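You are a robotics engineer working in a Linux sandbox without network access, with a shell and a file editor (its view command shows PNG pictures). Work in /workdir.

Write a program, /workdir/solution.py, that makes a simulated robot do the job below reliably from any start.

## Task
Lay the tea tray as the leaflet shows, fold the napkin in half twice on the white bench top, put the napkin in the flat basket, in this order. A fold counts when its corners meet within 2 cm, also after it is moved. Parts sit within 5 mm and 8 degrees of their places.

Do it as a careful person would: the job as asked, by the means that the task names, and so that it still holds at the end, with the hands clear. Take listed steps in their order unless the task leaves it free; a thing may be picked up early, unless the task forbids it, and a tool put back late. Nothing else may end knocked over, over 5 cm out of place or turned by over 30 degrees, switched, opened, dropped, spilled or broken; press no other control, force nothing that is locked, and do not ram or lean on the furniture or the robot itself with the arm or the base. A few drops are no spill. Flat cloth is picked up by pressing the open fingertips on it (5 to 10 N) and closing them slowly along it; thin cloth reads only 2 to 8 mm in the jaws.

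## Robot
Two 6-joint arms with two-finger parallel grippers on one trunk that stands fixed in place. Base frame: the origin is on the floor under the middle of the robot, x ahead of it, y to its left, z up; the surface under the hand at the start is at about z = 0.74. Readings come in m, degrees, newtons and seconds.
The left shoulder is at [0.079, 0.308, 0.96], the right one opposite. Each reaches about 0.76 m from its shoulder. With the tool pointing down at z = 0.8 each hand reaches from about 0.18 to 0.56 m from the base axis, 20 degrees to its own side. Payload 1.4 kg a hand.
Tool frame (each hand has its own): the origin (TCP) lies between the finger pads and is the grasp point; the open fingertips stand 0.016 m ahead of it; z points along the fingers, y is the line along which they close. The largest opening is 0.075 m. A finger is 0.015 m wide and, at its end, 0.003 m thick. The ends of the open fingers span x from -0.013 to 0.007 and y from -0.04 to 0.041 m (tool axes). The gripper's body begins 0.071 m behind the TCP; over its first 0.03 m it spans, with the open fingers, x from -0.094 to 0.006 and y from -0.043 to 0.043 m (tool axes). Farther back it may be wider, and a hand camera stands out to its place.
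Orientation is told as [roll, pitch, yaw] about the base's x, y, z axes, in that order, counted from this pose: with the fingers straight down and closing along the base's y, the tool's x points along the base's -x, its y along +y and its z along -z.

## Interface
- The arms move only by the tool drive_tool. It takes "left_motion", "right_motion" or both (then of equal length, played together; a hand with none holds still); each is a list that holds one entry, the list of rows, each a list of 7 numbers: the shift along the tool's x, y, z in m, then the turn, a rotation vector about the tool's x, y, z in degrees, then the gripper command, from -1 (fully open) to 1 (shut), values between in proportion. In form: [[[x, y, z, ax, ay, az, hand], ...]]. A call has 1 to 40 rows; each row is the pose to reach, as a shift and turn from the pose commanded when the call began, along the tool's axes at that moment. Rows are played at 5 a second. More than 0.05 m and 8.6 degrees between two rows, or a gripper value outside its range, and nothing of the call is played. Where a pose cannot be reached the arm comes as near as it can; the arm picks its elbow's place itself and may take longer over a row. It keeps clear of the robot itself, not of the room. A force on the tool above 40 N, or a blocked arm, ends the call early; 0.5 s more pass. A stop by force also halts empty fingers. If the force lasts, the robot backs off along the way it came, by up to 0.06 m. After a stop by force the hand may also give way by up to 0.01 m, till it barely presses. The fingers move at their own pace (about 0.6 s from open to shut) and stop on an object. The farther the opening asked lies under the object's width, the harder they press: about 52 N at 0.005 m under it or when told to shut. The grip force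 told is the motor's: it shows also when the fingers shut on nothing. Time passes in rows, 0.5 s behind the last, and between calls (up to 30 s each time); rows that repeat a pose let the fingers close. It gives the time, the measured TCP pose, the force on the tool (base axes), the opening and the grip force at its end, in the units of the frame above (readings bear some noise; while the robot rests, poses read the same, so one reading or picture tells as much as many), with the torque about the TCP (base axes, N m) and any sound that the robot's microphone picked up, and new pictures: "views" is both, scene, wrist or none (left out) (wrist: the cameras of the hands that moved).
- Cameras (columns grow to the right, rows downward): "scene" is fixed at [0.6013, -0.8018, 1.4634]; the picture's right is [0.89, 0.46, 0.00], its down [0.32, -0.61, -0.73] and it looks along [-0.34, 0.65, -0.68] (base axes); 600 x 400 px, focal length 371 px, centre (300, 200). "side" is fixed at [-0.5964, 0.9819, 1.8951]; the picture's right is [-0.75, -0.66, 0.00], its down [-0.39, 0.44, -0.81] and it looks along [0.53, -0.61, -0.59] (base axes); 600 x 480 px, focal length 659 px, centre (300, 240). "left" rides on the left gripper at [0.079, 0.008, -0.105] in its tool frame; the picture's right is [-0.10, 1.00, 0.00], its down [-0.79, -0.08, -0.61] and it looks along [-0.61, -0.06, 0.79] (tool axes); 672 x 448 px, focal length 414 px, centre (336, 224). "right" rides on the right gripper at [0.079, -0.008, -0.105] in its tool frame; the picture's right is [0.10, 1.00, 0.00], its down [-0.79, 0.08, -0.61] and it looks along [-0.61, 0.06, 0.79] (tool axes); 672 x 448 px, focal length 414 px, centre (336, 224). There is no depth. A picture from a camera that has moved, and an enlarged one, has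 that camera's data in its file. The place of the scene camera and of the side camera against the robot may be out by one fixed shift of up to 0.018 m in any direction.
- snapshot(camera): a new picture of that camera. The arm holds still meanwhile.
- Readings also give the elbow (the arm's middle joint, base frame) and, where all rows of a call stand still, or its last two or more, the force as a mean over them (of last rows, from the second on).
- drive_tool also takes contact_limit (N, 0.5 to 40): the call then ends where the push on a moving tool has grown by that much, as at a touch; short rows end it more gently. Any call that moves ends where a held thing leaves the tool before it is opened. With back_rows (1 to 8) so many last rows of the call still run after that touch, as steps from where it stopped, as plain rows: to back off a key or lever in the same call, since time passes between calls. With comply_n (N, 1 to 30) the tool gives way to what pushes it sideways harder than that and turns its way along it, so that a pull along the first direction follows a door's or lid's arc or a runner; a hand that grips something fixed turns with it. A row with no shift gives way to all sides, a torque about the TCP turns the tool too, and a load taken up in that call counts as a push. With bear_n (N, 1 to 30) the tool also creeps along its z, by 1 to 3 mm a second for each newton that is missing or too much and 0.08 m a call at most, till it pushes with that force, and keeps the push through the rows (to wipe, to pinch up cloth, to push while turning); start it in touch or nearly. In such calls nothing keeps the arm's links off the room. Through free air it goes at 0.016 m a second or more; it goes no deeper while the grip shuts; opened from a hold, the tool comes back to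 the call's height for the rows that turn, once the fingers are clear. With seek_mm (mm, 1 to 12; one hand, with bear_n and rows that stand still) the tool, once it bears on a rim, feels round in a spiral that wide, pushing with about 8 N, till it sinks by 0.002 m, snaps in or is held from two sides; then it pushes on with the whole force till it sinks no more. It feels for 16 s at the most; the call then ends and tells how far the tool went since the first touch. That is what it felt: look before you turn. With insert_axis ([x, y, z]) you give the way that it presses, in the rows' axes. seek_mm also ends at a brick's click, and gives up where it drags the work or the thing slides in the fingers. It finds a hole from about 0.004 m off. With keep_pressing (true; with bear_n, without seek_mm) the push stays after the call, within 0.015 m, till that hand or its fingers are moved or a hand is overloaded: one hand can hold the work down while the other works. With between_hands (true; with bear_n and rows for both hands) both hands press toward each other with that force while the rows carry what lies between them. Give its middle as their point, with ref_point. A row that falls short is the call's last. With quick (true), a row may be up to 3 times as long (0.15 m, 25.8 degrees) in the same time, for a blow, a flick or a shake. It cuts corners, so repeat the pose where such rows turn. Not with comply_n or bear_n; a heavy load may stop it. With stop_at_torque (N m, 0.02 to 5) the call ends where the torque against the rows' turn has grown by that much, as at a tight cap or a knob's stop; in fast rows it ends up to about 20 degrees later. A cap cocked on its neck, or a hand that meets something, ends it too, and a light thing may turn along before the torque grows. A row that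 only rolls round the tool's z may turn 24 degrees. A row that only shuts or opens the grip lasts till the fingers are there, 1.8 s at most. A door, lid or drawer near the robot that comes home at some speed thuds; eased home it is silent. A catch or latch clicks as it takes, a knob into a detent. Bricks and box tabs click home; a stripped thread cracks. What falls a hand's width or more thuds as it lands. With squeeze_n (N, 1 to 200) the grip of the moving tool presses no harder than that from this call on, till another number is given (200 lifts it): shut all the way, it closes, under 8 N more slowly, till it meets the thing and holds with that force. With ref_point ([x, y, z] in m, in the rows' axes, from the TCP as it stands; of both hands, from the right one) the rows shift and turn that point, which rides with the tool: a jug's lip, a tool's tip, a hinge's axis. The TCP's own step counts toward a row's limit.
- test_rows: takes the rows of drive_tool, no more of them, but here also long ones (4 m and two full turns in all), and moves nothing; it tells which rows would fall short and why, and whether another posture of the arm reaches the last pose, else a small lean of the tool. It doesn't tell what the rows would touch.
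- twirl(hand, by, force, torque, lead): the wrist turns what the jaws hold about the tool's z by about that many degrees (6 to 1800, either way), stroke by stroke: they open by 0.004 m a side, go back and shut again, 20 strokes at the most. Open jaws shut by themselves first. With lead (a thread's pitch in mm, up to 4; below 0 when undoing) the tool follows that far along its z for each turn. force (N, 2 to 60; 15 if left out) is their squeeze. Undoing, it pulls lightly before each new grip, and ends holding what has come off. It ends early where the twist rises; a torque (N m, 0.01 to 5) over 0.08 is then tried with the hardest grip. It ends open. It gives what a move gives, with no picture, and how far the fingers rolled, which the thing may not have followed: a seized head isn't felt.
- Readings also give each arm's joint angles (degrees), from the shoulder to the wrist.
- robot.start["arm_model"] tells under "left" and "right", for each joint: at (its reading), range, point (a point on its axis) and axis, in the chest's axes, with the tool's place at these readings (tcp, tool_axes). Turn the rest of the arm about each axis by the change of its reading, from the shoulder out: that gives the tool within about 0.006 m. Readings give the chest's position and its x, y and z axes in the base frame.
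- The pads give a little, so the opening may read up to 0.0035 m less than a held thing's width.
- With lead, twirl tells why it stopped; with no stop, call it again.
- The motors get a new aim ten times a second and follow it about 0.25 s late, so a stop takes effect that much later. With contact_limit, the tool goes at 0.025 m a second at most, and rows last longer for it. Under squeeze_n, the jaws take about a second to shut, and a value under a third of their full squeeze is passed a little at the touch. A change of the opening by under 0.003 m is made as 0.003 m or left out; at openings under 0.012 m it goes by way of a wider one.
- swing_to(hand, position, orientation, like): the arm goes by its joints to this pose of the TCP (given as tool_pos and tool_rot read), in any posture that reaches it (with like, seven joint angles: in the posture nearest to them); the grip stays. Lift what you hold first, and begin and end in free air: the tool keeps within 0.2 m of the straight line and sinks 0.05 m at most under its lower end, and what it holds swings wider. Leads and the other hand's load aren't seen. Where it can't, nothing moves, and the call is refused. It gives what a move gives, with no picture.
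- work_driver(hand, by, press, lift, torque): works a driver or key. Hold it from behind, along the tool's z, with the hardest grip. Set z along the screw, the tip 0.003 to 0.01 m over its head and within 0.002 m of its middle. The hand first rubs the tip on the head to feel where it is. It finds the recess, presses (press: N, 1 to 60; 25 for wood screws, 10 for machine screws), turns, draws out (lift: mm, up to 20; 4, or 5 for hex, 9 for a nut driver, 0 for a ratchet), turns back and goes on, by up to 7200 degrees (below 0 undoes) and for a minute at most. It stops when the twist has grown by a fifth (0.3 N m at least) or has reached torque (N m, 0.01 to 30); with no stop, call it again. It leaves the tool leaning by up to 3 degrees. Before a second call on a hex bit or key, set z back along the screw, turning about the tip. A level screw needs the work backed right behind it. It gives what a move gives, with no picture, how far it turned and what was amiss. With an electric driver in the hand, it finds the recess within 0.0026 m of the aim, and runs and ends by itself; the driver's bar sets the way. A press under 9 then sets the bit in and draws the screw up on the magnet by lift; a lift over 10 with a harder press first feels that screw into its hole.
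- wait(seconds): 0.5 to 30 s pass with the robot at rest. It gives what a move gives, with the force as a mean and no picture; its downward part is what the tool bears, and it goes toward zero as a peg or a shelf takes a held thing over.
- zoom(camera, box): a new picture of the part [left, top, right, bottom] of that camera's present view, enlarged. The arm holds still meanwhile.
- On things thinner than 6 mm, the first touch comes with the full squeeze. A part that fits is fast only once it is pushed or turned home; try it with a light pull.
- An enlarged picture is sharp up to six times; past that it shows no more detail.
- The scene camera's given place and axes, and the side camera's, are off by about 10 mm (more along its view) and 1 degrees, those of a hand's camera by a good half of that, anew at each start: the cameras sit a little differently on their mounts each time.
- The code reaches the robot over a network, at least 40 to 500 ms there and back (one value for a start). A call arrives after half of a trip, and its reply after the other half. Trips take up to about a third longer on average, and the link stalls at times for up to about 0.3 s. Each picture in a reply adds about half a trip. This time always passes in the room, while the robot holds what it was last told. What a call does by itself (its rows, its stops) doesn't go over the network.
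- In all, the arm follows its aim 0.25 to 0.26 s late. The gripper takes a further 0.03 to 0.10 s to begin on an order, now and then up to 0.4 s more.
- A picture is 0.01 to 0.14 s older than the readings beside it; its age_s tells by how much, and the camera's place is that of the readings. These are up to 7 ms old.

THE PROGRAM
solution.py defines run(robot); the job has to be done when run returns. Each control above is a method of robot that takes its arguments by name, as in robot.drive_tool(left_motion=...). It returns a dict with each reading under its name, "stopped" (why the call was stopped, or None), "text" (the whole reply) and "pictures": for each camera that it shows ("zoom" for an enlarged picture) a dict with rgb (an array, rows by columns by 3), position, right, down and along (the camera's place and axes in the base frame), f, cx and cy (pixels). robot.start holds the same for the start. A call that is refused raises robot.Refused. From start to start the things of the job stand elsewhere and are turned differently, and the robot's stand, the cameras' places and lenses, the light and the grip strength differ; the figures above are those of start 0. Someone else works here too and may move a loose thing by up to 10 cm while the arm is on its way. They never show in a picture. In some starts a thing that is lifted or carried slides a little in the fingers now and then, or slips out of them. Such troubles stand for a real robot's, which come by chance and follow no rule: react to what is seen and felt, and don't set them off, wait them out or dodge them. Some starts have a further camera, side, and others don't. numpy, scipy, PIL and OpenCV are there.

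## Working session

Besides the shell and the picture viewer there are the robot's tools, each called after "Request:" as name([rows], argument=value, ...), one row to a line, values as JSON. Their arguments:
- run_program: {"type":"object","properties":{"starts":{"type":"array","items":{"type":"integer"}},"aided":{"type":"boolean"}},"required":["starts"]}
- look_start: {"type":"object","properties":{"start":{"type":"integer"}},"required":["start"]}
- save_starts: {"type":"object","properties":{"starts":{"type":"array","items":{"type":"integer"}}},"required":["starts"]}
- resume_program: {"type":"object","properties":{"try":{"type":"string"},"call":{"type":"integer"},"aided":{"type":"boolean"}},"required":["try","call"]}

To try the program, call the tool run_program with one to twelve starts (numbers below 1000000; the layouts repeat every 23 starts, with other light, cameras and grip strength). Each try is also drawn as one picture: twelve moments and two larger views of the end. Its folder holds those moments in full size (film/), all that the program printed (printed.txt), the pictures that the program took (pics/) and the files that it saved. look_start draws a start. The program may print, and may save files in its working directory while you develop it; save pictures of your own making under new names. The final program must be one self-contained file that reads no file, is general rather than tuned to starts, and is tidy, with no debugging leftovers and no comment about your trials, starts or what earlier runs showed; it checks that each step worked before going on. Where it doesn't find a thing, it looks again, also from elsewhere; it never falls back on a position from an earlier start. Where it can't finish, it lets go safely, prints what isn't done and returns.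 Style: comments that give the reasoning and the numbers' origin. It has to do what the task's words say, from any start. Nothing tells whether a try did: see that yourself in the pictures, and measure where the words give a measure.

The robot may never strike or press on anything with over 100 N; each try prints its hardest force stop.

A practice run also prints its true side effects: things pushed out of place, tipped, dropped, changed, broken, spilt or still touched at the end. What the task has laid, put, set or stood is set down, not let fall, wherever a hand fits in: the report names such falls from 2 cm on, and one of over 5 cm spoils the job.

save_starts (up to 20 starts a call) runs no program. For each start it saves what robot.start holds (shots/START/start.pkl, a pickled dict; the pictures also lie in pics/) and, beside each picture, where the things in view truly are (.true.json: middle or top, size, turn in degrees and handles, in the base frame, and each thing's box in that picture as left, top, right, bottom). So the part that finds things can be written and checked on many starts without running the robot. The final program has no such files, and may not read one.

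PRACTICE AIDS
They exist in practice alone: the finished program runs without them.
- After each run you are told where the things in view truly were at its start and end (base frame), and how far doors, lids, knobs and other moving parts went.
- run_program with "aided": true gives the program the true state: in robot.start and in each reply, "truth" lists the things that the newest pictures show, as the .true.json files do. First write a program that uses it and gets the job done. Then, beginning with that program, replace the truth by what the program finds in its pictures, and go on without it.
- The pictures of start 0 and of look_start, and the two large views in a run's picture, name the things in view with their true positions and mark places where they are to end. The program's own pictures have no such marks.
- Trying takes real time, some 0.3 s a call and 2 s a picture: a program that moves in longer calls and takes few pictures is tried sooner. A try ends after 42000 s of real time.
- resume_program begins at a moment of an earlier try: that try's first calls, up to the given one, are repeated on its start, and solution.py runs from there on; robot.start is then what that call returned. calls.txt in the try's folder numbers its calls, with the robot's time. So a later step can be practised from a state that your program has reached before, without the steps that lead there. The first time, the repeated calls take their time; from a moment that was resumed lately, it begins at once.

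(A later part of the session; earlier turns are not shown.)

```bash
cd /workdir; cat src/80_napkin.py; cat exp/zh.py; cat exp/probe.py; cat exp/nap.py; cat exp/full.py
```

```text
# ---------------------------------------------------------------- seeing the napkin

NAPKIN = Kind('napkin', None, [((0.14, 0.8), (-0.1, 0.035))], None)
NAPKIN_SIDE = 0.304
FOLDED_EDGE = BENCH + 0.005  # about how high its edges stand once it is folded
CLOTH_GRID = grid_over([0.13, -0.62], [0.76, 0.42], 0.001)


class Sheet(namedtuple('Sheet', 'origin way')):
    """A frame on the bench, in millimetres and degrees: v runs toward the compass direction `way`, u to its right."""

    @property
    def u(self):
        return flat(self.way - np.pi / 2)

    @property
    def v(self):
        return flat(self.way)

    def at(self, u, v, z=0):
        return at_height(self.origin, BENCH) + (u * self.u + v * self.v + z * UP) / 1000

    def local(self, points):
        return (points - self.at(0, 0)) @ np.c_[self.u, self.v, UP] * 1000

    def moved(self, u, v):
        return Sheet(self.at(u, v), self.way)

    def halfway(self, other):
        return Sheet((self.origin + other.origin) / 2, (self.way + other.way) / 2)

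    def pinch(self, arm, u, v, z, way, lean, tilt, spin):
        return Pinch(arm, self.at(u, v, z), self.way + rad(way), *rad([lean, tilt, spin]))


def off_tray(room, points):
    """The tray's wood is reddish too, so it must not count as cloth."""
    return (abs(room.tray.local(points)[..., :2]) > TRAY_HALF + 0.008).any(axis=-1)


class Cloth:
    """The napkin's outline as seen from above, pieced together from pictures; its edges lie about `level`."""

    def __init__(self, room, views, level):
        red, shown = np.zeros((2, *CLOTH_GRID.shape[:2]))
        for view in (view.without(room.parts) for view in views):
            red += view.from_above(tint_of(view, NAPKIN), CLOTH_GRID, level)
            shown += view.from_above(view.clear, CLOTH_GRID, level)
        red = red / np.maximum(shown, 0.9) * off_tray(room, np.insert(CLOTH_GRID, 2, BENCH, axis=-1))
        # Closing by 15 mm takes out the white stripes.
        mask = cv2.morphologyEx((red > 0.5).astype(np.uint8), cv2.MORPH_CLOSE, np.ones((15, 15)))
        contour = max(cv2.findContours(mask, cv2.RETR_EXTERNAL, cv2.CHAIN_APPROX_NONE)[0], key=len, default=())
        if len(contour) < 120:
            raise Trouble('the napkin is not to be seen')
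        columns, rows = contour[:, 0].T
        self.outline = np.insert(CLOTH_GRID[rows, columns], 2, BENCH, axis=1)
        self.sure = cv2.erode((shown > 0.9).astype(np.uint8), np.ones((15, 15)))[rows, columns] > 0
        (x, y), self.size, degrees = cv2.minAreaRect(self.outline[:, :2].astype(np.float32))
        self.middle, self.way, self.level = np.array([x, y, BENCH]), rad(degrees), level

    @property
    def folds(self):
        """How many of its two sides are halved; None if a side is neither whole nor half, within 3 cm."""
        halved = [side < 0.75 * NAPKIN_SIDE for side in self.size]
        if all(abs(side - NAPKIN_SIDE / (1 + half)) < 0.03 for side, half in zip(self.size, halved)):
            return sum(halved)
        return None

    def farthest(self, direction):
        return self.outline[(self.outline @ direction).argmax()]

    def hem(self, point, outward):
        """Where the line through a point leaves the outline in this direction."""
        near = self.outline[abs((self.outline - point) @ cross(UP, outward)) < 0.007]
        if not len(near):
            raise Trouble('the napkin has an odd shape')
        reach = (near - point) @ outward
        return point + np.median(reach[reach > reach.max() - 0.008]) * outward

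    def middle_of_side(self, outward):
        """The point of a side that lies halfway between the two hems that meet it."""
        along = cross(UP, outward)
        ends = [self.hem(self.farthest(outward + way) - 0.018 * outward, way) for way in (along, -along)]
        return self.hem((ends[0] + ends[1]) / 2, outward)

    def squared(self, way):
        """The frame in the outline's middle that runs along its sides and most nearly this way."""
        return Sheet(self.middle, way + wrapped(4 * (self.way - way)) / 4)

    def near_left(self, way):
        """The frame in the near left corner that runs along the near side, a crease.

        The crease's rounded back shows about 5 mm inside of where a finger meets it.
        """
        rough = self.squared(way)
        quarter = np.ptp(rough.local(self.outline)[:, 0]) / 4
        a, b = (self.hem(rough.at(u, 0), -rough.v) for u in (-1.3 * quarter, 1.3 * quarter))
        sheet = Sheet(a, heading(b - a) + np.pi / 2)
        left = self.hem(sheet.at(0, 35), -sheet.u)
        return Sheet(self.hem(left + 0.02 * sheet.u, -sheet.v), sheet.way).moved(-25, -6)


def outline_near(room, spot, level):
    """Look at the napkin, which lay about this spot, till all of its outline has been seen, or nearly all; else None.

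    The two arms' pictures disagree by some millimetres, so the right one, which grips the creases, looks first.
    """
    views, cloth = [], None
    for arm, swing in zip([room.body.right] * 4 + [None] * 3, (0, -35, 35, -60, 0, 60, -30)):
        views += islice(looks_at(room, spot, [swing], 0, 0.38, arm), 1)
        with suppress(Trouble):
            cloth = Cloth(room, views, level)
            if cloth.sure.mean() > 0.97:
                break
            spot = cloth.outline[~cloth.sure].mean(axis=0)
    return cloth if cloth and cloth.sure.mean() > 0.8 else None


def find_napkin(room, level):
    """Take the napkin's outline: where it should be, or else wherever looks over the whole bench show it."""
    way = room.napkin.way if room.napkin else 0.0
    room.cloth = room.napkin and outline_near(room, room.napkin.origin, level)
    for looks in (OVERVIEW[:4], OVERVIEW[4:]):
        with suppress(Trouble):
            room.cloth = room.cloth or outline_near(room, Cloth(room, looks_everywhere(room, looks), level).middle, level)
    if not room.cloth:
        raise Trouble('the napkin is not to be seen')
    room.napkin = room.cloth.squared(way)
    trace('CLOTH', np.round(room.cloth.size, 3), room.cloth.middle, round(np.degrees(room.napkin.way)), round(room.cloth.sure.mean(), 2))


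def check_unmoved(room, arm):
    """What a hand's camera shows of the napkin's outline must lie about where it was taken; gives how far off it lies."""
    now = Cloth(room, [room.body.look(arm)], room.cloth.level)
    near = now.outline[now.sure & (np.linalg.norm(now.outline - arm.tips(), axis=1) < 0.2)]
    if len(near) < 60:
        return np.zeros(3)
    taken, shifts = cKDTree(room.cloth.outline), np.insert(grid_over([-0.024] * 2, [0.025] * 2, 0.001).reshape(-1, 2), 2, 0, axis=1)
    # One straight hem tells nothing along itself, so of shifts that fit alike the least is taken.
    misfits = np.minimum(taken.query(near[::4] - shifts[:, None])[0], 0.008).mean(axis=1) + 0.02 * np.linalg.norm(shifts, axis=1)
    trace('unmoved', len(near), np.percentile(taken.query(near)[0], 70).round(3), shifts[misfits.argmin()] * 1e3, misfits.min().round(4))
    if np.percentile(taken.query(near)[0], 70) > 0.022:
        raise Trouble('the napkin has been moved')
    return shifts[misfits.argmin()]


def flat_corner(room, view, near, outward):
    """The corner, pointing `outward`, of cloth that lies flat within 5 cm of a place, and whether it shows in full."""
    cloth = Cloth(room, [view], BENCH + 0.002)
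    reach = np.where(np.linalg.norm(cloth.outline - near, axis=1) < 0.05, cloth.outline @ outward, -np.inf)
    if not np.isfinite(reach.max()):
        return near + 0.015 * outward, False
    return cloth.outline[reach.argmax()], cloth.sure[reach.argmax()]


def raised_corner(room, views, near, outward):
    """The corner, pointing `outward`, of cloth that stands in the air near a place, where two sight lines cross."""
    across_rays = []
    for view in views:
        pixels = grid_over([0.5, 0.5], view.size, 1).swapaxes(0, 1)
        red = tint_of(view, NAPKIN) * view.without(room.parts).clear * off_tray(room, view.on_level(pixels, TRAY_RIM))
        expected, beyond = view.pixels(np.array([near, near + 0.01 * outward]))
        pieces = cv2.connectedComponents(((red > 0.5) & (np.linalg.norm(pixels - expected, axis=2) < 90)).astype(np.uint8))[1]
        sizes = np.bincount(pieces.ravel())
        cloth = pixels[(pieces > 0) & (sizes[pieces] > 60)]
        if not len(cloth):
            raise Trouble('the raised corner of the napkin is not to be seen')
        ray = unit(view.rays(cloth[(cloth @ (beyond - expected)).argmax()]))
        across_rays.append(np.eye(3) - np.outer(ray, ray))
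    return np.linalg.solve(sum(across_rays), sum(plane @ view.place for plane, view in zip(across_rays, views)))


USE='230 232 235 239 242 245 247 250 210 211 209 212'.split()
# lean, gap, depth, along, advance while closing, iron
SV=[(35,75,16,40,10,0),(50,56,28,76,4,12),(35,75,26,60,10,10)]
# A from hem, gap, close by, open to, force
WV=[(40,64,14,64,8),(42,75,21,75,8),(92,50,0,75,8),(45,55,14,55,11)]
def choose(k):
    global S_LEAN,S_GAP,BITE_DEPTH,BITE_ALONG,S_ADV,S_IRON,SLANT
    S_LEAN,S_GAP,BITE_DEPTH,BITE_ALONG,S_ADV,S_IRON=SV[k]
    SLANT=round(.85*np.degrees(np.arctan2(76-BITE_ALONG,76-BITE_DEPTH+S_IRON))); trace('VARIANT',k,*SV[k])
def lane(room):
    square = basket_sheet(room)
    return Sheet(square.at(BITE_ALONG - 81, BITE_DEPTH - S_IRON - 80), square.way - rad(SLANT))
def scoop_company(grip):
    under, beside = (grip.opened(S_GAP/1e3).shifted(-back * flat(grip.way)) for back in (S_ADV/1e3, BITE_DEPTH/1e3+.02))
    return [under, beside, beside.shifted(0.04 * UP)]
def plan_stow(planner, packet, limit=np.inf, crease=152):
    (left, right), way_in, leeway = planner.gauges, lane(planner.room), ((), (-10, 10), (10, 20, -10, -20), ())
    pin = Station(packet.pinch(left, 40, 72, 0, -90, 30, 0, 0), ((15, -15, 30, -30), (-10, 10), (), ()), PIN_GAP,
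                  lambda pinch: raised([pinch], 0.04))
    grip = packet.pinch(right, crease - BITE_DEPTH, BITE_ALONG, 1, 90, S_LEAN, 0, 90)
    stages = [[pin, Station(grip, ((-15,) if S_LEAN>40 else (), (-8,) if S_LEAN>40 else (), (10, -10, -20), ()), S_GAP/1e3, scoop_company)],
              [Station(grip.shifted((0.008+S_IRON/1e3) * packet.u + 0.021 * UP)._replace(lean=rad(min(S_LEAN,42))), leeway)]]
    stages += [[Station(way_in.pinch(right, u, v, z, SLANT, lean, 0, 90), leeway)] for u, v, z, lean in INTO_BASKET]
    return planner.arrange(stages, limit)
def take_packet(room, pin, grip):
    left, right = room.body.arms; packet=PACK[0]
    under, beside, above = scoop_company(grip)
    room.park(right)
    hover(room, pin.shifted(0.04 * UP), PIN_GAP)
    hover(room, above, S_GAP/1e3)
    check_unmoved(room, right)
    touch_bench(room, beside, beside.tips[2] - grip.tips[2])
    move(room, [raised([beside], 0.005)], 0.005)
    move(room, [raised([pin], 0.016), [pin]], 0.005)
    pushes = press(room, [pin], 9 if S_IRON else 7)
    probe('down',packet)
    move(room, [raised([under], 0.002)], 0.005)
    room.body.settle([right], 0.001, 2)
    change_jaws(room, [grip.opened(0.012)], 0.012)
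    if S_IRON:
        for _ in range(4):
            move(room, [[grip]], rows=1, gaps={right: 0.0}, squeeze_n=3)
            trace('light',round(right.gap*1e3,1))
            if right.gap<.006: break
        probe('low',packet)
        grip=grip.shifted(S_IRON/1e3*packet.u+.002*UP)
        move(room,[[grip]]*2,.004,squeeze_n=3)
        trace('ironed',round(right.gap*1e3,1),*fmt(packet.local(right.tips())-packet.local(grip.tips)),right.force.round(1))
    shut(room, [grip])
    unpress(room, [pin], pushes)
    move(room, [raised([pin], 0.04)], 0.008)
    room.park(left)
    check_cloth([grip])
PACK=[None]
def inch(room,corner,frame,name,A,gap,by,to,force,sign=1):
    right=room.body.right; mid=A+gap/2
    st=Station(corner.pinch(right,mid,-34,8,0,0,0,0),((),(10,-10,20),(),()),max(gap,to)/1e3,lambda p:raised([p],.05))
    plan=Planner(room).arrange([[st]])
    if not plan.stages: trace('no plan'); return
    start=plan.stages[0][0]
    pushes=lean_on(room,[start],gap/1e3,force); p0=right.tips(); trace('WORM',name,A,gap,by,to,force,sign); probe('down',frame)
    went=0
    for a,b in ((gap,gap-by),(gap-by,to)):
        if a==b: continue
        went+=abs(a-b)/2; n=int(abs(a-b)/3.4)
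        move(room,[[start.shifted(-sign*went/1e3*corner.u)]],rows=n,gaps={right:np.linspace(a,b,n+1)[1:]/1e3},pushes=pushes)
        move(room,[[right.pinch]],rows=1,pushes=pushes)
        trace('went',round(went),*fmt(corner.local(right.tips())-corner.local(p0)),round(right.gap*1e3,1),right.force.round(1)); probe('low',frame)
        if name<4 and b<a and PICK[0]: picture('ridge',None,right)
    unpress(room,[right.pinch],pushes); move(room,[raised([right.pinch],.05)],.008); probe('done',frame)
PICK=[True]
@guarded
def run(robot,room,n):
    i=USE.index(n) if n in USE else 0; choose(i%3); PICS[0]=False; TRUST[0]=1e9; right=room.body.right
    room.napkin=Sheet(at_height(nap(robot).mean(0),BENCH),0.)
    globals()['was_moved']=lambda room,thing:False
    fold_napkin(room)
    PACK[0]=room.cloth.near_left(room.napkin.way)
    for attempt in range(2):
        try: stow(room,attempt); break
        except Trouble as e: trace('EMPTY',e); set_cloth_down(room); back_off(room); find_napkin(room,FOLDED_EDGE)
    frame=Sheet(room.basket.place,basket_sheet(room).way-np.pi/2); probe('basket',frame)
    robot.tag='basketview'; find_napkin(room,BENCH+.009); robot.tag=''
    square=room.napkin; corner=Sheet(room.cloth.farthest(square.v-square.u),square.way); L=frame.local(room.cloth.outline)
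    trace('corner',*fmt(frame.local(corner.origin)),'turn',round(np.degrees(square.way-frame.way)),'box',L.min(0).round(),L.max(0).round())
    k=i%4
    inch(room,corner,frame,k,*WV[k]); PICK[0]=False
    robot.tag='basketview2'; find_napkin(room,BENCH+.009); robot.tag=''
    inch(room,corner,frame,k,*WV[k])
    inch(room,corner,frame,9,30,64,21,64,8,-1)
    k=(k+1+i//4)%4; inch(room,corner,frame,k,*WV[k])
ROOM=[None]; ORDER=[2,1,0,3]
SHOTS={'fin':(40,90,40),'apex':(90,70,60),'low':(75,70,20),'gripped':(100,70,10),'entry':(0,200,10),'in':(0,0,20)}
def fmt(L): return [str(l.round().astype(int).tolist()).replace(' ','') for l in np.atleast_2d(L)]
def picture(tag,at,arm=None):
    robot=LOG[0]; robot.tag=tag
    if arm: robot.snapshot(camera=arm.side)
    else: shot(robot,at,55)
    robot.tag=''
def probe(label,sheet,value=None,idx=None):
    robot=LOG[0]; C=nap(robot); gaps=['%.1f'%(a.gap*1e3) for a in ROOM[0].body.arms]
    if label in SHOTS and PICS[0]: picture(label,sheet.at(*SHOTS[label]))
    if C is None: trace(label,'no truth',*gaps); return value
    C=C[ORDER]; L=sheet.local(C)
    if idx is not None:
        true=C[idx:idx+2].mean(0); miss=value-true
        if idx==0: miss[2]=0
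        trace(label,*fmt(L),'seen',*fmt(sheet.local(value)),'off %d'%(np.linalg.norm(miss)*1e3)); return value if np.linalg.norm(miss)<TRUST[0] else (true if idx else at_height(true,BENCH))
    if label in('down','low','packet','gripped','entry','in','done','basket'):
        trace(label,*fmt(L-L.mean(0)),'at',*fmt(L.mean(0)),'MAX %d'%(cdist(C,C).max()*1e3),*gaps,'' if value is None else round(value))
    else: trace(label,*fmt(L),*gaps,'' if value is None else round(value))
PICS=[True]; TRUST=[.012]
def guarded(body):
    def run(robot):
        robot,room,n=setup(robot); ROOM[0]=room
        try: body(robot,room,n)
        except Trouble as e:
            import traceback; trace('GAVE UP',e,[f.name+str(f.lineno) for f in traceback.extract_tb(e.__traceback__)])
        except Exception:
            import traceback; trace(traceback.format_exc()); print('CRASH')
        finally: save_room(robot,room)
    return run
def devs(name,plan):
    trace('PLAN',name,round(plan.cost,1))
PROBE=[None]
import os,re
def setup(robot):
    n=re.search(r'start(\d+)',os.getcwd()).group(1)
    if 'arm_model' not in robot.start or 'scene' not in robot.start.get('pictures',{}):
        first=pickle.load(open(f'/workdir/runs/{FIRST_RUN}_start{n}/log.pkl','rb'))['start']
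        now={**first,**robot.start,'pictures':first['pictures']}; robot=LOG[0]=Logged(robot); robot.start=robot.last=now; things=first['truth']
        B=Body(type('R',(),{'start':first})); B.robot=robot
        for a in B.arms: a.read(now); a.jaws=a.gap
    else:
        robot=LOG[0]=Logged(robot); B=Body(robot); things=robot.start['truth']
    room=Room(B); c=CALS[n]
    for a in B.arms:
        o,sh,m,r=map(np.array,c[a.side]); a.offset,a.shift,a.mount,a.mount_axes=o,sh,m,turn(r); B.renew_aim(a)
    room.tray,room.basket=Tray(*c['marks'][0]),Basket(*c['marks'][1]); room.unknown=0; room.leaflet=Leaflet([.69,0,BENCH],0.,1.)
    K={'small cup':CUP,'tea tin':TIN,'tea strainer':STRAINER,'teapot lid':LID,'clay teapot':TEAPOT}
    for t in things:
        if t['name'] in K:
            p=at_height(t['centre'],BENCH); R=about_z(rad(t['yaw']))
            room.parts.append(Part(K[t['name']],p-R@[.022,.0145,0]*(t['name']=='clay teapot'),R))
    return robot,room,n
FIRST_RUN='031'
def nap(robot,label=''):
    for t in robot.last.get('truth',[]):
        if t['name']=='napkin':
            C=np.array(t['own_corners']); d=lambda i,j:((C[i]-C[j])*1e3@about_z(getattr(nap,'ang',0.))).round().astype(int)[:2].tolist()
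            if label: trace('NAP',label,'top %d'%((t['top_z']-BENCH)*1e3),'open',t['lies_open'],'x',d(3,0),d(2,1),'y',d(0,1),d(3,2),'max %d'%(cdist(C,C).max()*1e3),'z',((C[:,2]-BENCH)*1e3).round().astype(int))
            return C
def shot(robot,at,half=55):
    p=robot.start['pictures']['scene']; l=np.array([p['right'],p['down'],p['along']])@(at-p['position']); u=np.array([p['cx'],p['cy']])+p['f']*l[:2]/l[2]
    robot.zoom(camera='scene',box=[int(u[0]-1.5*half),int(u[1]-half),int(u[0]+1.5*half),int(u[1]+half)])

import os,traceback
_run,_Room,_lay,_survey,_fold,_away=run,Room,lay_tray,survey,fold_napkin,put_napkin_away
class Room(_Room):
    def __init__(s,b): _Room.__init__(s,b); ROOM[0]=s
def _timed(name,f):
    def g(room):
        LOG[0].tag=name; trace('=====',name,'clock',round(LOG[0].last['clock']),'real',round(time.time()-T0)); f(room)
    return g
survey,lay_tray,fold_napkin,put_napkin_away=[_timed(n,f) for n,f in(('survey',_survey),('tray',_lay),('fold',_fold),('away',_away))]
_print=print
def print(*a,**k):
    _print(*a,**k)
    if 'file' not in k:
        e=sys.exc_info()[1]; trace('PRINT',*a,[f.name+str(f.lineno) for f in traceback.extract_tb(e.__traceback__)] if e else '')
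def run(robot):
    global T0
    T0=time.time(); robot=LOG[0]=Logged(robot); TRUST[0]=1e9; PICS[0]=False
    try: _run(robot); probe('basket',basket_sheet(ROOM[0])) if ROOM[0].basket else 0
    except Exception: trace(traceback.format_exc()); _print('CRASH')
    finally: trace('===== end','clock',round(robot.last['clock']),'real',round(time.time()-T0)); save_room(robot,ROOM[0])
```

```bash
cd /workdir; cat t132.py t133.py t135.py; python3 t135.py 047 048 | head -60; python3 t133.py 047 048
```

```text
import glob,re,sys,numpy as np
def parse(l):
    v=[list(map(int,m.split(','))) for m in re.findall(r'\[(-?\d+,-?\d+,-?\d+)\]',l)]
    return np.array(v[:4],float),np.array(v[4]),int(re.search(r'MAX (\d+)',l)[1]),l.split('MAX')[1].split()[2]
def f(P): 
    b,t=P[0]-P[1],P[3]-P[2]; o=P[2]-P[1]
    return '%3d,%3d|%3d,%3d|%3d,%3d'%(b[0],b[1],t[0],t[1],o[0],o[1])
print('cols: L1-L2 | L4-L3 | L3-L2')
for run in sys.argv[1:]:
  for d in sorted(glob.glob(f'runs/{run}_start*')):
    row=d[-3:]; worm=False; seen=False; extra=''
    for l in open(d+'/trace.txt'):
        w=l.split()
        if len(w)<2: continue
        if w[1]=='VARIANT': row+=' V'+w[2]
        if w[1]=='WORM': print(row); row='     W%s'%w[2]; worm=True; first=True
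        if w[1] in('EMPTY','GAVE','STOP'): row+=' '+' '.join(w[1:5])
        if w[1]=='went': row+=' %s>%s'%(w[2],w[3].split(',')[0][1:])
        if w[1]=='ironed': row+=' iron'+w[2]
        if w[1]=='corner' and 'turn' in l: row+=' '+' '.join(w[2:])
        if 'MAX' in l:
            P,at,m,gap=parse(l)
            if w[1]=='packet': seen=True
            if not seen or w[1] in('entry','in') or (w[1]=='down' and not worm): continue
            if worm and w[1] in('down','low'): D=P[3]-P[2]; row+=' (%d,%d)'%(D[0],D[1]); continue
            if w[1]=='low': D=P[3]-P[2]; row+=' (%d,%d)'%(D[0],D[1]); continue
            row+=f'  {w[1][:3]} {f(P)} m{m:2d}'+(f' g{gap}' if w[1]=='gripped' else '')
    print(row)
import glob,re,sys,numpy as np
def parse(l):
    v=[list(map(int,m.split(','))) for m in re.findall(r'\[(-?\d+,-?\d+,-?\d+)\]',l)]
    return np.array(v[:4],float),np.array(v[4]),int(re.search(r'MAX (\d+)',l)[1]),l.split('MAX')[1].split()[2]
def f(P): 
    b,t=P[0]-P[1],P[3]-P[2]; o=P[2]-P[1]
    return '%3d,%3d|%3d,%3d|%3d,%3d'%(b[0],b[1],t[0],t[1],o[0],o[1])
for run in sys.argv[1:]:
  for d in sorted(glob.glob(f'runs/{run}_start*')):
    g={}; var=''
    for l in open(d+'/trace.txt'):
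        w=l.split()
        if len(w)>2 and w[1]=='VARIANT': var=w[2]
        if len(w)>1 and 'MAX' in l:
            if w[1]=='packet' and 'in' not in g: g={}
            if 'basket' not in g: g[w[1]]=parse(l)
    if 'packet' not in g: continue
    row=d[7:].replace('_start','/')+' '+var
    for k in('packet','gripped','entry','in','basket'):
        if k in g:
            P,at,m,gap=g[k]
            if k in('entry','in') or (k=='basket' and run<'048'): P=np.c_[-P[:,1],P[:,0],P[:,2]]
            row+=f' {k[:2]}{f(P)}'+(f' g{gap}' if k in('gripped','in') else '')
    print(row)
import glob,re,sys,numpy as np
def parse(l):
    v=[list(map(int,m.split(','))) for m in re.findall(r'\[(-?\d+,-?\d+,-?\d+)\]',l)]
    w=l.split('MAX')[1].split()
    return np.array(v[:4],float),np.array(v[4]),int(w[0]),w[2],(float(w[3]) if len(w)>3 else np.nan)
def f(P): 
    b,t=P[0]-P[1],P[3]-P[2]; o=P[2]-P[1]
    return '%3d,%3d|%3d,%3d|%3d,%3d'%(b[0],b[1],t[0],t[1],o[0],o[1])
for run in sys.argv[1:]:
  for d in sorted(glob.glob(f'runs/{run}_start*')):
    var=''; row=''
    for l in open(d+'/trace.txt'):
        w=l.split()
        if len(w)<2: continue
        if w[1]=='VARIANT': var='/'.join(w[3:])
        if w[1]=='EMPTY' or (w[1]=='slow' and w[2]=='0.0' and len(w)==3 and row): row+=' E'
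        if 'MAX' not in l: continue
        P,at,m,g,cr=parse(l)
        if w[1]=='packet':
            if row: print(row)
            row=f"{d[5:].replace('_start','/')} {var:20s} cr-L1 {cr-at[0]-P[0,0]:4.0f} {f(P)}"; P0=P; at0=at
        elif row and w[1] in('gripped','done','basket'):
            if w[1]=='basket': P=np.c_[-P[:,1],P[:,0],P[:,2]]
            row+=f" {w[1][:2]}{f(P-P0)}"+(f' g{g} mv{at[0]-at0[0]}' if w[1]=='gripped' else f' m{m}')
    if row: print(row)
047/211                      cr-L1  124  15,  2| 11, -6|-19,  0 gr  0, -1|  2, -1| -1, -1 g3.0 mv9
047/211                      cr-L1  127  16,  2|  7, -8|-21,  5 ba  0,  0|  0,  0|  0,  0 m37
047/236                      cr-L1  146   5, -4| 15, -1|-10,  0 gr -2,  0|  2, -2|  2,  2 g2.9 mv4 ba -4,  2|  6, -1|  3,  2 m21
047/239                      cr-L1  138   0, 24|  3, -7| -5, 29 gr -6,  4|  7,  3| -7, 15 g2.6 mv2 ba 14, 11| 11,  8| 21,-49 m57
047/245                      cr-L1  136  10,  4| 12, -5| -3,  1 gr -1, -1|  9, -4|  0, -4 g2.6 mv4 ba -7, -4| 16, -1| -2, -6 m28
047/247                      cr-L1  118  18,  6|  4, -8|-15, -5 gr  0,  0|  6,  2| -9, -3 g2.9 mv2
047/247                      cr-L1  131  16,  3| 10, -5|-15, -3
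047/247                      cr-L1  130  16,  3| 11, -6|-16, -2
047/247                      cr-L1  129  16,  3| 11, -6|-16, -2 ba  0, -1|  0,  0|  0,  0 m32
047/248                      cr-L1  136   9, -2|  5,-10| -5,  2 gr  1,  1|  7,  1| -2, -1 g2.6 mv7 ba  0,  4| 19,  8| -2,  2 m25
047/251                      cr-L1  132   8,  0| 10, -5|-13,  0 gr -1,  0|  5, -3|  0,  0 g2.5 mv5 ba -8, -1| 12,  3|  4, -1 m22
047/252                      cr-L1  133   7,  1|  9, -8|-12,  2 gr  0, -1|  7, -2|  1, -1 g2.2 mv3
047/252                      cr-L1  145   9, -3| 27, -5| -6, 12
047/252                      cr-L1  146   9, -3| 27, -5| -6, 12
047/252                      cr-L1  147   9, -3| 27, -5| -6, 12 ba  0,  0|  0,  0|  0,  0 m27
047/254                      cr-L1  131   8,  0|  8, -8|  0, 10 E E
047/254                      cr-L1  129   8,  1|  8, -6|  0, 10 E E E
047/254                      cr-L1  133   9,  2|  9, -8|  1, 11 E E
047/254                      cr-L1  133   9,  2| 11, -7|  0, 11 E E E ba -3,  4|  2,  7| -6, -2 m13
047/256                      cr-L1  132  12,  0| 10, -9| -9,  2 gr -1,  1|  1, -4| -2,  0 g2.4 mv6
047/256                      cr-L1  124  17, -2| 13,-10|-11,  0
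047/256                      cr-L1  123  17, -2| 13,-10|-11,  0
047/256                      cr-L1  123  17, -2| 13,-10|-11,  0 ba  0, -2| -1, -1|  0,  2 m28
047/261                      cr-L1  134  14,  5|  9, -9| -1, 10 gr -1,  0|  0,  0|  4, -2 g2.5 mv2 ba-12, -4|  7, -2|  0, -5 m18
047/263                      cr-L1  106  43,  1| 11, -9| -3,  4 gr  1, -2|  5, -2|  1, -4 g3.1 mv6 ba-40, -2| 11,  4|  1,-11 m23
048/209 50/56/28/76/4/12     cr-L1  140   4,  0|  9, -8| -3,  4 gr  0,  0| 17, -1|  0,  0 g1.8 mv-1 ba -4,  7|  8, 44|  2, -6 m39 do -1,  1| 14, -9|  4, -2 m28 do -3,  1|  2,-10|  3, -1 m26 do  1,  1| 14, -8|  3, -2 m29 do -3,  1|  2,-10|  3, -2 m25
048/210 35/75/26/60/10/10    cr-L1  139   5,  0|  7, -8|  2,  8 gr  1,  0| 13, -3| -1,  0 g1.7 mv11 ba -6,  7| 14, 63| -4,-11 m65 do  2,  2| 48,-14| -5, -6 m64 do  2,  0| 45,-13| -3, -7 m59 do  1, -1| 44,-16| -2, -7 m60 do  3,  0| 45,-13| -2, -8 m58
048/212 35/75/26/60/10/10    cr-L1  139   2, -1|  6, -7|  0,  4 gr  0,  0| 11,  0|  1,  2 g3.2 mv22 ba -2,  3| -2, 26|-10,  0 m24 do -1,  1| 13,  3|  2,  4 m22 do -1,  2| 11,  2|  3,  6 m21 do -1,  0|  8,  0|  7,  6 m22 do -1,  0| 10,  1|  5,  6 m21
048/230 35/75/16/40/10/0     cr-L1  130   3,  2|  5, -7| -2,  2 gr  0,  0|  0, -1|  2,  1 g2.6 mv5 ba -4, -1|  1, 23|  0,  3 m20 do -3, -1|  9,  0|  7,  1 m19 do -3, -2|  8, -1|  6,  0 m18 do -2, -2|  9,  0|  8, -1 m20 do -2, -1|  9, -1|  7, -1 m20
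048/232 50/56/28/76/4/12     cr-L1  136   2,  1| 10, -5| -8,  0 gr  0, -1|  6, -4| -1, -1 g2.6 mv11 ba -3,  4| -1, 25| 10, -9 m22 do  3,  1|  4, -7| -2, -1 m18 do  2,  1|  2, -7| -2, -3 m17 do  3,  1|  6, -6|  0,  0 m19 do  4,  0|  7, -4|  0, -2 m19
048/235 35/75/26/60/10/10    cr-L1  136   5,  1|  8, -7| -2,  3 gr -1,  1|  4, -2|  0,  1 g2.6 mv8 ba -6, -5| -3, 26| -2, -4 m22 do -9,  0| 11,  2|  1,  1 m22 do -7,  1| 15,  4|  0,  0 m23 do -7,  2| 14,  2|  2,  0 m24 do -7,  1| 14,  3|  2,  0 m24
048/239 35/75/16/40/10/0     cr-L1  133   8,  2|  7,-10|  5, 12 gr -1,  0|  5,  0| -1, -2 g3.1 mv4 ba -9,  1|  0, 27| -8,-12 m18 do -5, -1| 10,  2| -5, -9 m19 do -5, -1| 10,  3| -5, -9 m18 do -6, -1|  5, -1|  2, -7 m20 do -5, -1|  5, -3|  3, -6 m21
048/242 50/56/28/76/4/12     cr-L1  139   4, -1|  8, -8| -2,  5 gr  0, -1|  9, -8|  4, -4 g2.7 mv1 ba -5,  8|  4, 28|  8,  4 m34 do  4,  2| 11, -4| 12,-11 m34 do  0,  2| 12, -5|  8,-11 m32 do  3,  2|  9, -9| 12,-11 m35 do  1,  2| 13, -3|  9,-12 m32
048/245 35/75/26/60/10/10    cr-L1  136   3,  1|  9, -8|  2,  7 gr  0, -1|  2, -2| -1, -2 g2.9 mv6 ba -4,  1|  0, 20|-18, 10 m30 do -2,  0|  3,  0| 15,  9 m30 do -1,  2|  0, -2| 15, 10 m26 do  1,  2| -4, -3| 18, 11 m26 do  1,  3| -2, -4| 17, 11 m26
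048/247 35/75/16/40/10/0     cr-L1  139  -1,  4| 13, -6|  4, 11 gr -1,  1| 27,  1|  1, -1 g2.9 mv11 ba -3, -2|-11, 45|-17, 18 m68 do  3,  0| 29,  1| 26,  3 m72 do  2,  0| 30,  1| 24,  3 m72 do  2,  0| 27,  8| 28, -4 m72 do  2,  0| 27,  6| 28, -1 m72
048/250 50/56/28/76/4/12     cr-L1  143   2, -1|  6, -8|  6, 14 gr -1, -2| 10, -1|  2, -2 g2.5 mv7 ba  8,-18| -4, 25|-20, -7 m49 do-14, -9| 10,  5|  0, -1 m40 do -9, -9|  9,  4|  0,  1 m34 do-17,-12|  9,  6|  2,  0 m45 do-15,-12|  9,  5| -3,  0 m39
7/211  pa 16,  2|  7, -8|-21,  5 gr 15,  1| 13, -7|-20, -1 g3.0 en 16, -1| 11, -8|-20,  1 in 16,  1|  6, -7|-23,  3 g2.6 ba 16,  2|  7, -8|-21,  5
7/236  pa  5, -4| 15, -1|-10,  0 gr  3, -4| 17, -3| -8,  2 g2.9 en  5, -2| 23,  2| -6, -2 in  1, -2| 23, -1| -8, -2 g2.5 ba  1, -2| 21, -2| -7,  2
7/239  pa  0, 24|  3, -7| -5, 29 gr -6, 28| 10, -4|-12, 44 g2.6 en  1, 28| 12, -3|  0, 32 in 13, 35| 15, -1| 16,-21 g2.4 ba 14, 35| 14,  1| 16,-20
7/245  pa 10,  4| 12, -5| -3,  1 gr  9,  3| 21, -9| -3, -3 g2.6 en 10,  4| 24, -8| -3, -4 in  3,  2| 28, -4| -4, -5 g2.3 ba  3,  0| 28, -6| -5, -5
7/247  pa 16,  3| 11, -6|-16, -2 gr 18,  6| 10, -6|-24, -8 g2.9 en 19,  4| 10, -6|-26, -7 in 16,  2| 10, -7|-17, -1 g2.5 ba 16,  2| 11, -6|-16, -2
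7/248  pa  9, -2|  5,-10| -5,  2 gr 10, -1| 12, -9| -7,  1 g2.6 en  9,  3| 28,  1| -9,  2 in  9,  2| 25, -1| -7,  3 g2.3 ba  9,  2| 24, -2| -7,  4
7/251  pa  8,  0| 10, -5|-13,  0 gr  7,  0| 15, -8|-13,  0 g2.5 en  7,  1| 20, -5|-12, -2 in  1, -1| 22, -2| -8, -1 g2.2 ba  0, -1| 22, -2| -9, -1
7/252  pa  9, -3| 27, -5| -6, 12 gr  7,  0| 16,-10|-11,  1 g2.2 en  8,  0| 24, -6|-12,  3 in 10, -3| 27, -4| -5, 11 g2.2 ba  9, -3| 27, -5| -6, 12
7/254  pa  9,  2| 11, -7|  0, 11 ba  6,  6| 13,  0| -6,  9
7/256  pa 17, -2| 13,-10|-11,  0 gr 11,  1| 11,-13|-11,  2 g2.4 en 13, -2| 10,-14|-10,  0 in 17, -3| 12,-11|-12,  1 g2.2 ba 17, -4| 12,-11|-11,  2
7/261  pa 14,  5|  9, -9| -1, 10 gr 13,  5|  9, -9|  3,  8 g2.5 en 12,  5| 12, -9|  4,  2 in  3,  1| 15,-10|  1,  4 g2.5 ba  2,  1| 16,-11| -1,  5
7/263  pa 43,  1| 11, -9| -3,  4 gr 44, -1| 16,-11| -2,  0 g3.1 en 43, -3| 18, -8| -1, -6 in  3,  0| 23, -4| -1, -6 g2.8 ba  3, -1| 22, -5| -2, -7
8/209 1 pa  4,  0|  9, -8| -3,  4 gr  4,  0| 26, -9| -3,  4 g1.8 en  5,  1| 37,-12| -3,  3 in  7,  1| 39,-20| -3,  0 g1.8 ba  7,  0| 36,-17| -2,  1
8/210 2 pa  5,  0|  7, -8|  2,  8 gr  6,  0| 20,-11|  1,  8 g1.7 en  5,  0| 48,-36|  2,  8 in  7,  0| 58,-26| -3,  1 g1.7 ba  7,  1| 55,-21| -3,  2
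8/212 2 pa  2, -1|  6, -7|  0,  4 gr  2, -1| 17, -7|  1,  6 g3.2 en  1,  0| 17, -5|  5,  8 in  1,  1| 19, -3|  6,  9 g3.2 ba  2,  0| 19, -4|  4, 10
8/230 0 pa  3,  2|  5, -7| -2,  2 gr  3,  2|  5, -8|  0,  3 g2.6 en  3,  2| 14, -6|  0,  2 in  0,  1| 15, -5|  4,  2 g2.6 ba  1,  1| 16, -6|  5,  2
8/232 1 pa  2,  1| 10, -5| -8,  0 gr  2,  0| 16, -9| -9, -1 g2.6 en  3,  0| 15,-10| -9, -1 in  5,  1| 20, -9|-10, -2 g2.6 ba  5,  1| 20, -9| -9, -2
8/235 2 pa  5,  1|  8, -7| -2,  3 gr  4,  2| 12, -9| -2,  4 g2.6 en  2,  1| 18, -5| -2,  4 in -5,  2| 19, -6| -1,  4 g3.0 ba -4,  1| 19, -5| -1,  4
8/239 0 pa  8,  2|  7,-10|  5, 12 gr  7,  2| 12,-10|  4, 10 g3.1 en  7,  1| 13, -9|  2,  6 in  2,  1| 17, -7|  0,  3 g2.4 ba  3,  1| 17, -7|  0,  3
8/242 1 pa  4, -1|  8, -8| -2,  5 gr  4, -2| 17,-16|  2,  1 g2.7 en  3, -2| 16,-18|  6, -4 in  6,  1| 20,-14|  9, -6 g2.7 ba  7,  1| 20,-12|  9, -6
8/245 2 pa  3,  1|  9, -8|  2,  7 gr  3,  0| 11,-10|  1,  5 g2.9 en  2,  1| 11, -9|  3,  6 in  2,  2| 12, -9| 17, 16 g2.9 ba  2,  1| 12, -9| 17, 16
8/247 0 pa -1,  4| 13, -6|  4, 11 gr -2,  5| 40, -5|  5, 10 g2.9 en  0,  6| 41, -8| 16, 11 in  1,  3| 42, -1| 29, 11 g2.5 ba  2,  4| 39, -2| 29, 13
8/250 1 pa  2, -1|  6, -8|  6, 14 gr  1, -3| 16, -9|  8, 12 g2.5 en  0, -1| 17, -6|  8, 13 in-24, -9| 17, -2|  9, 13 g2.5 ba-19,-10| 17, -2|  7, 14
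```

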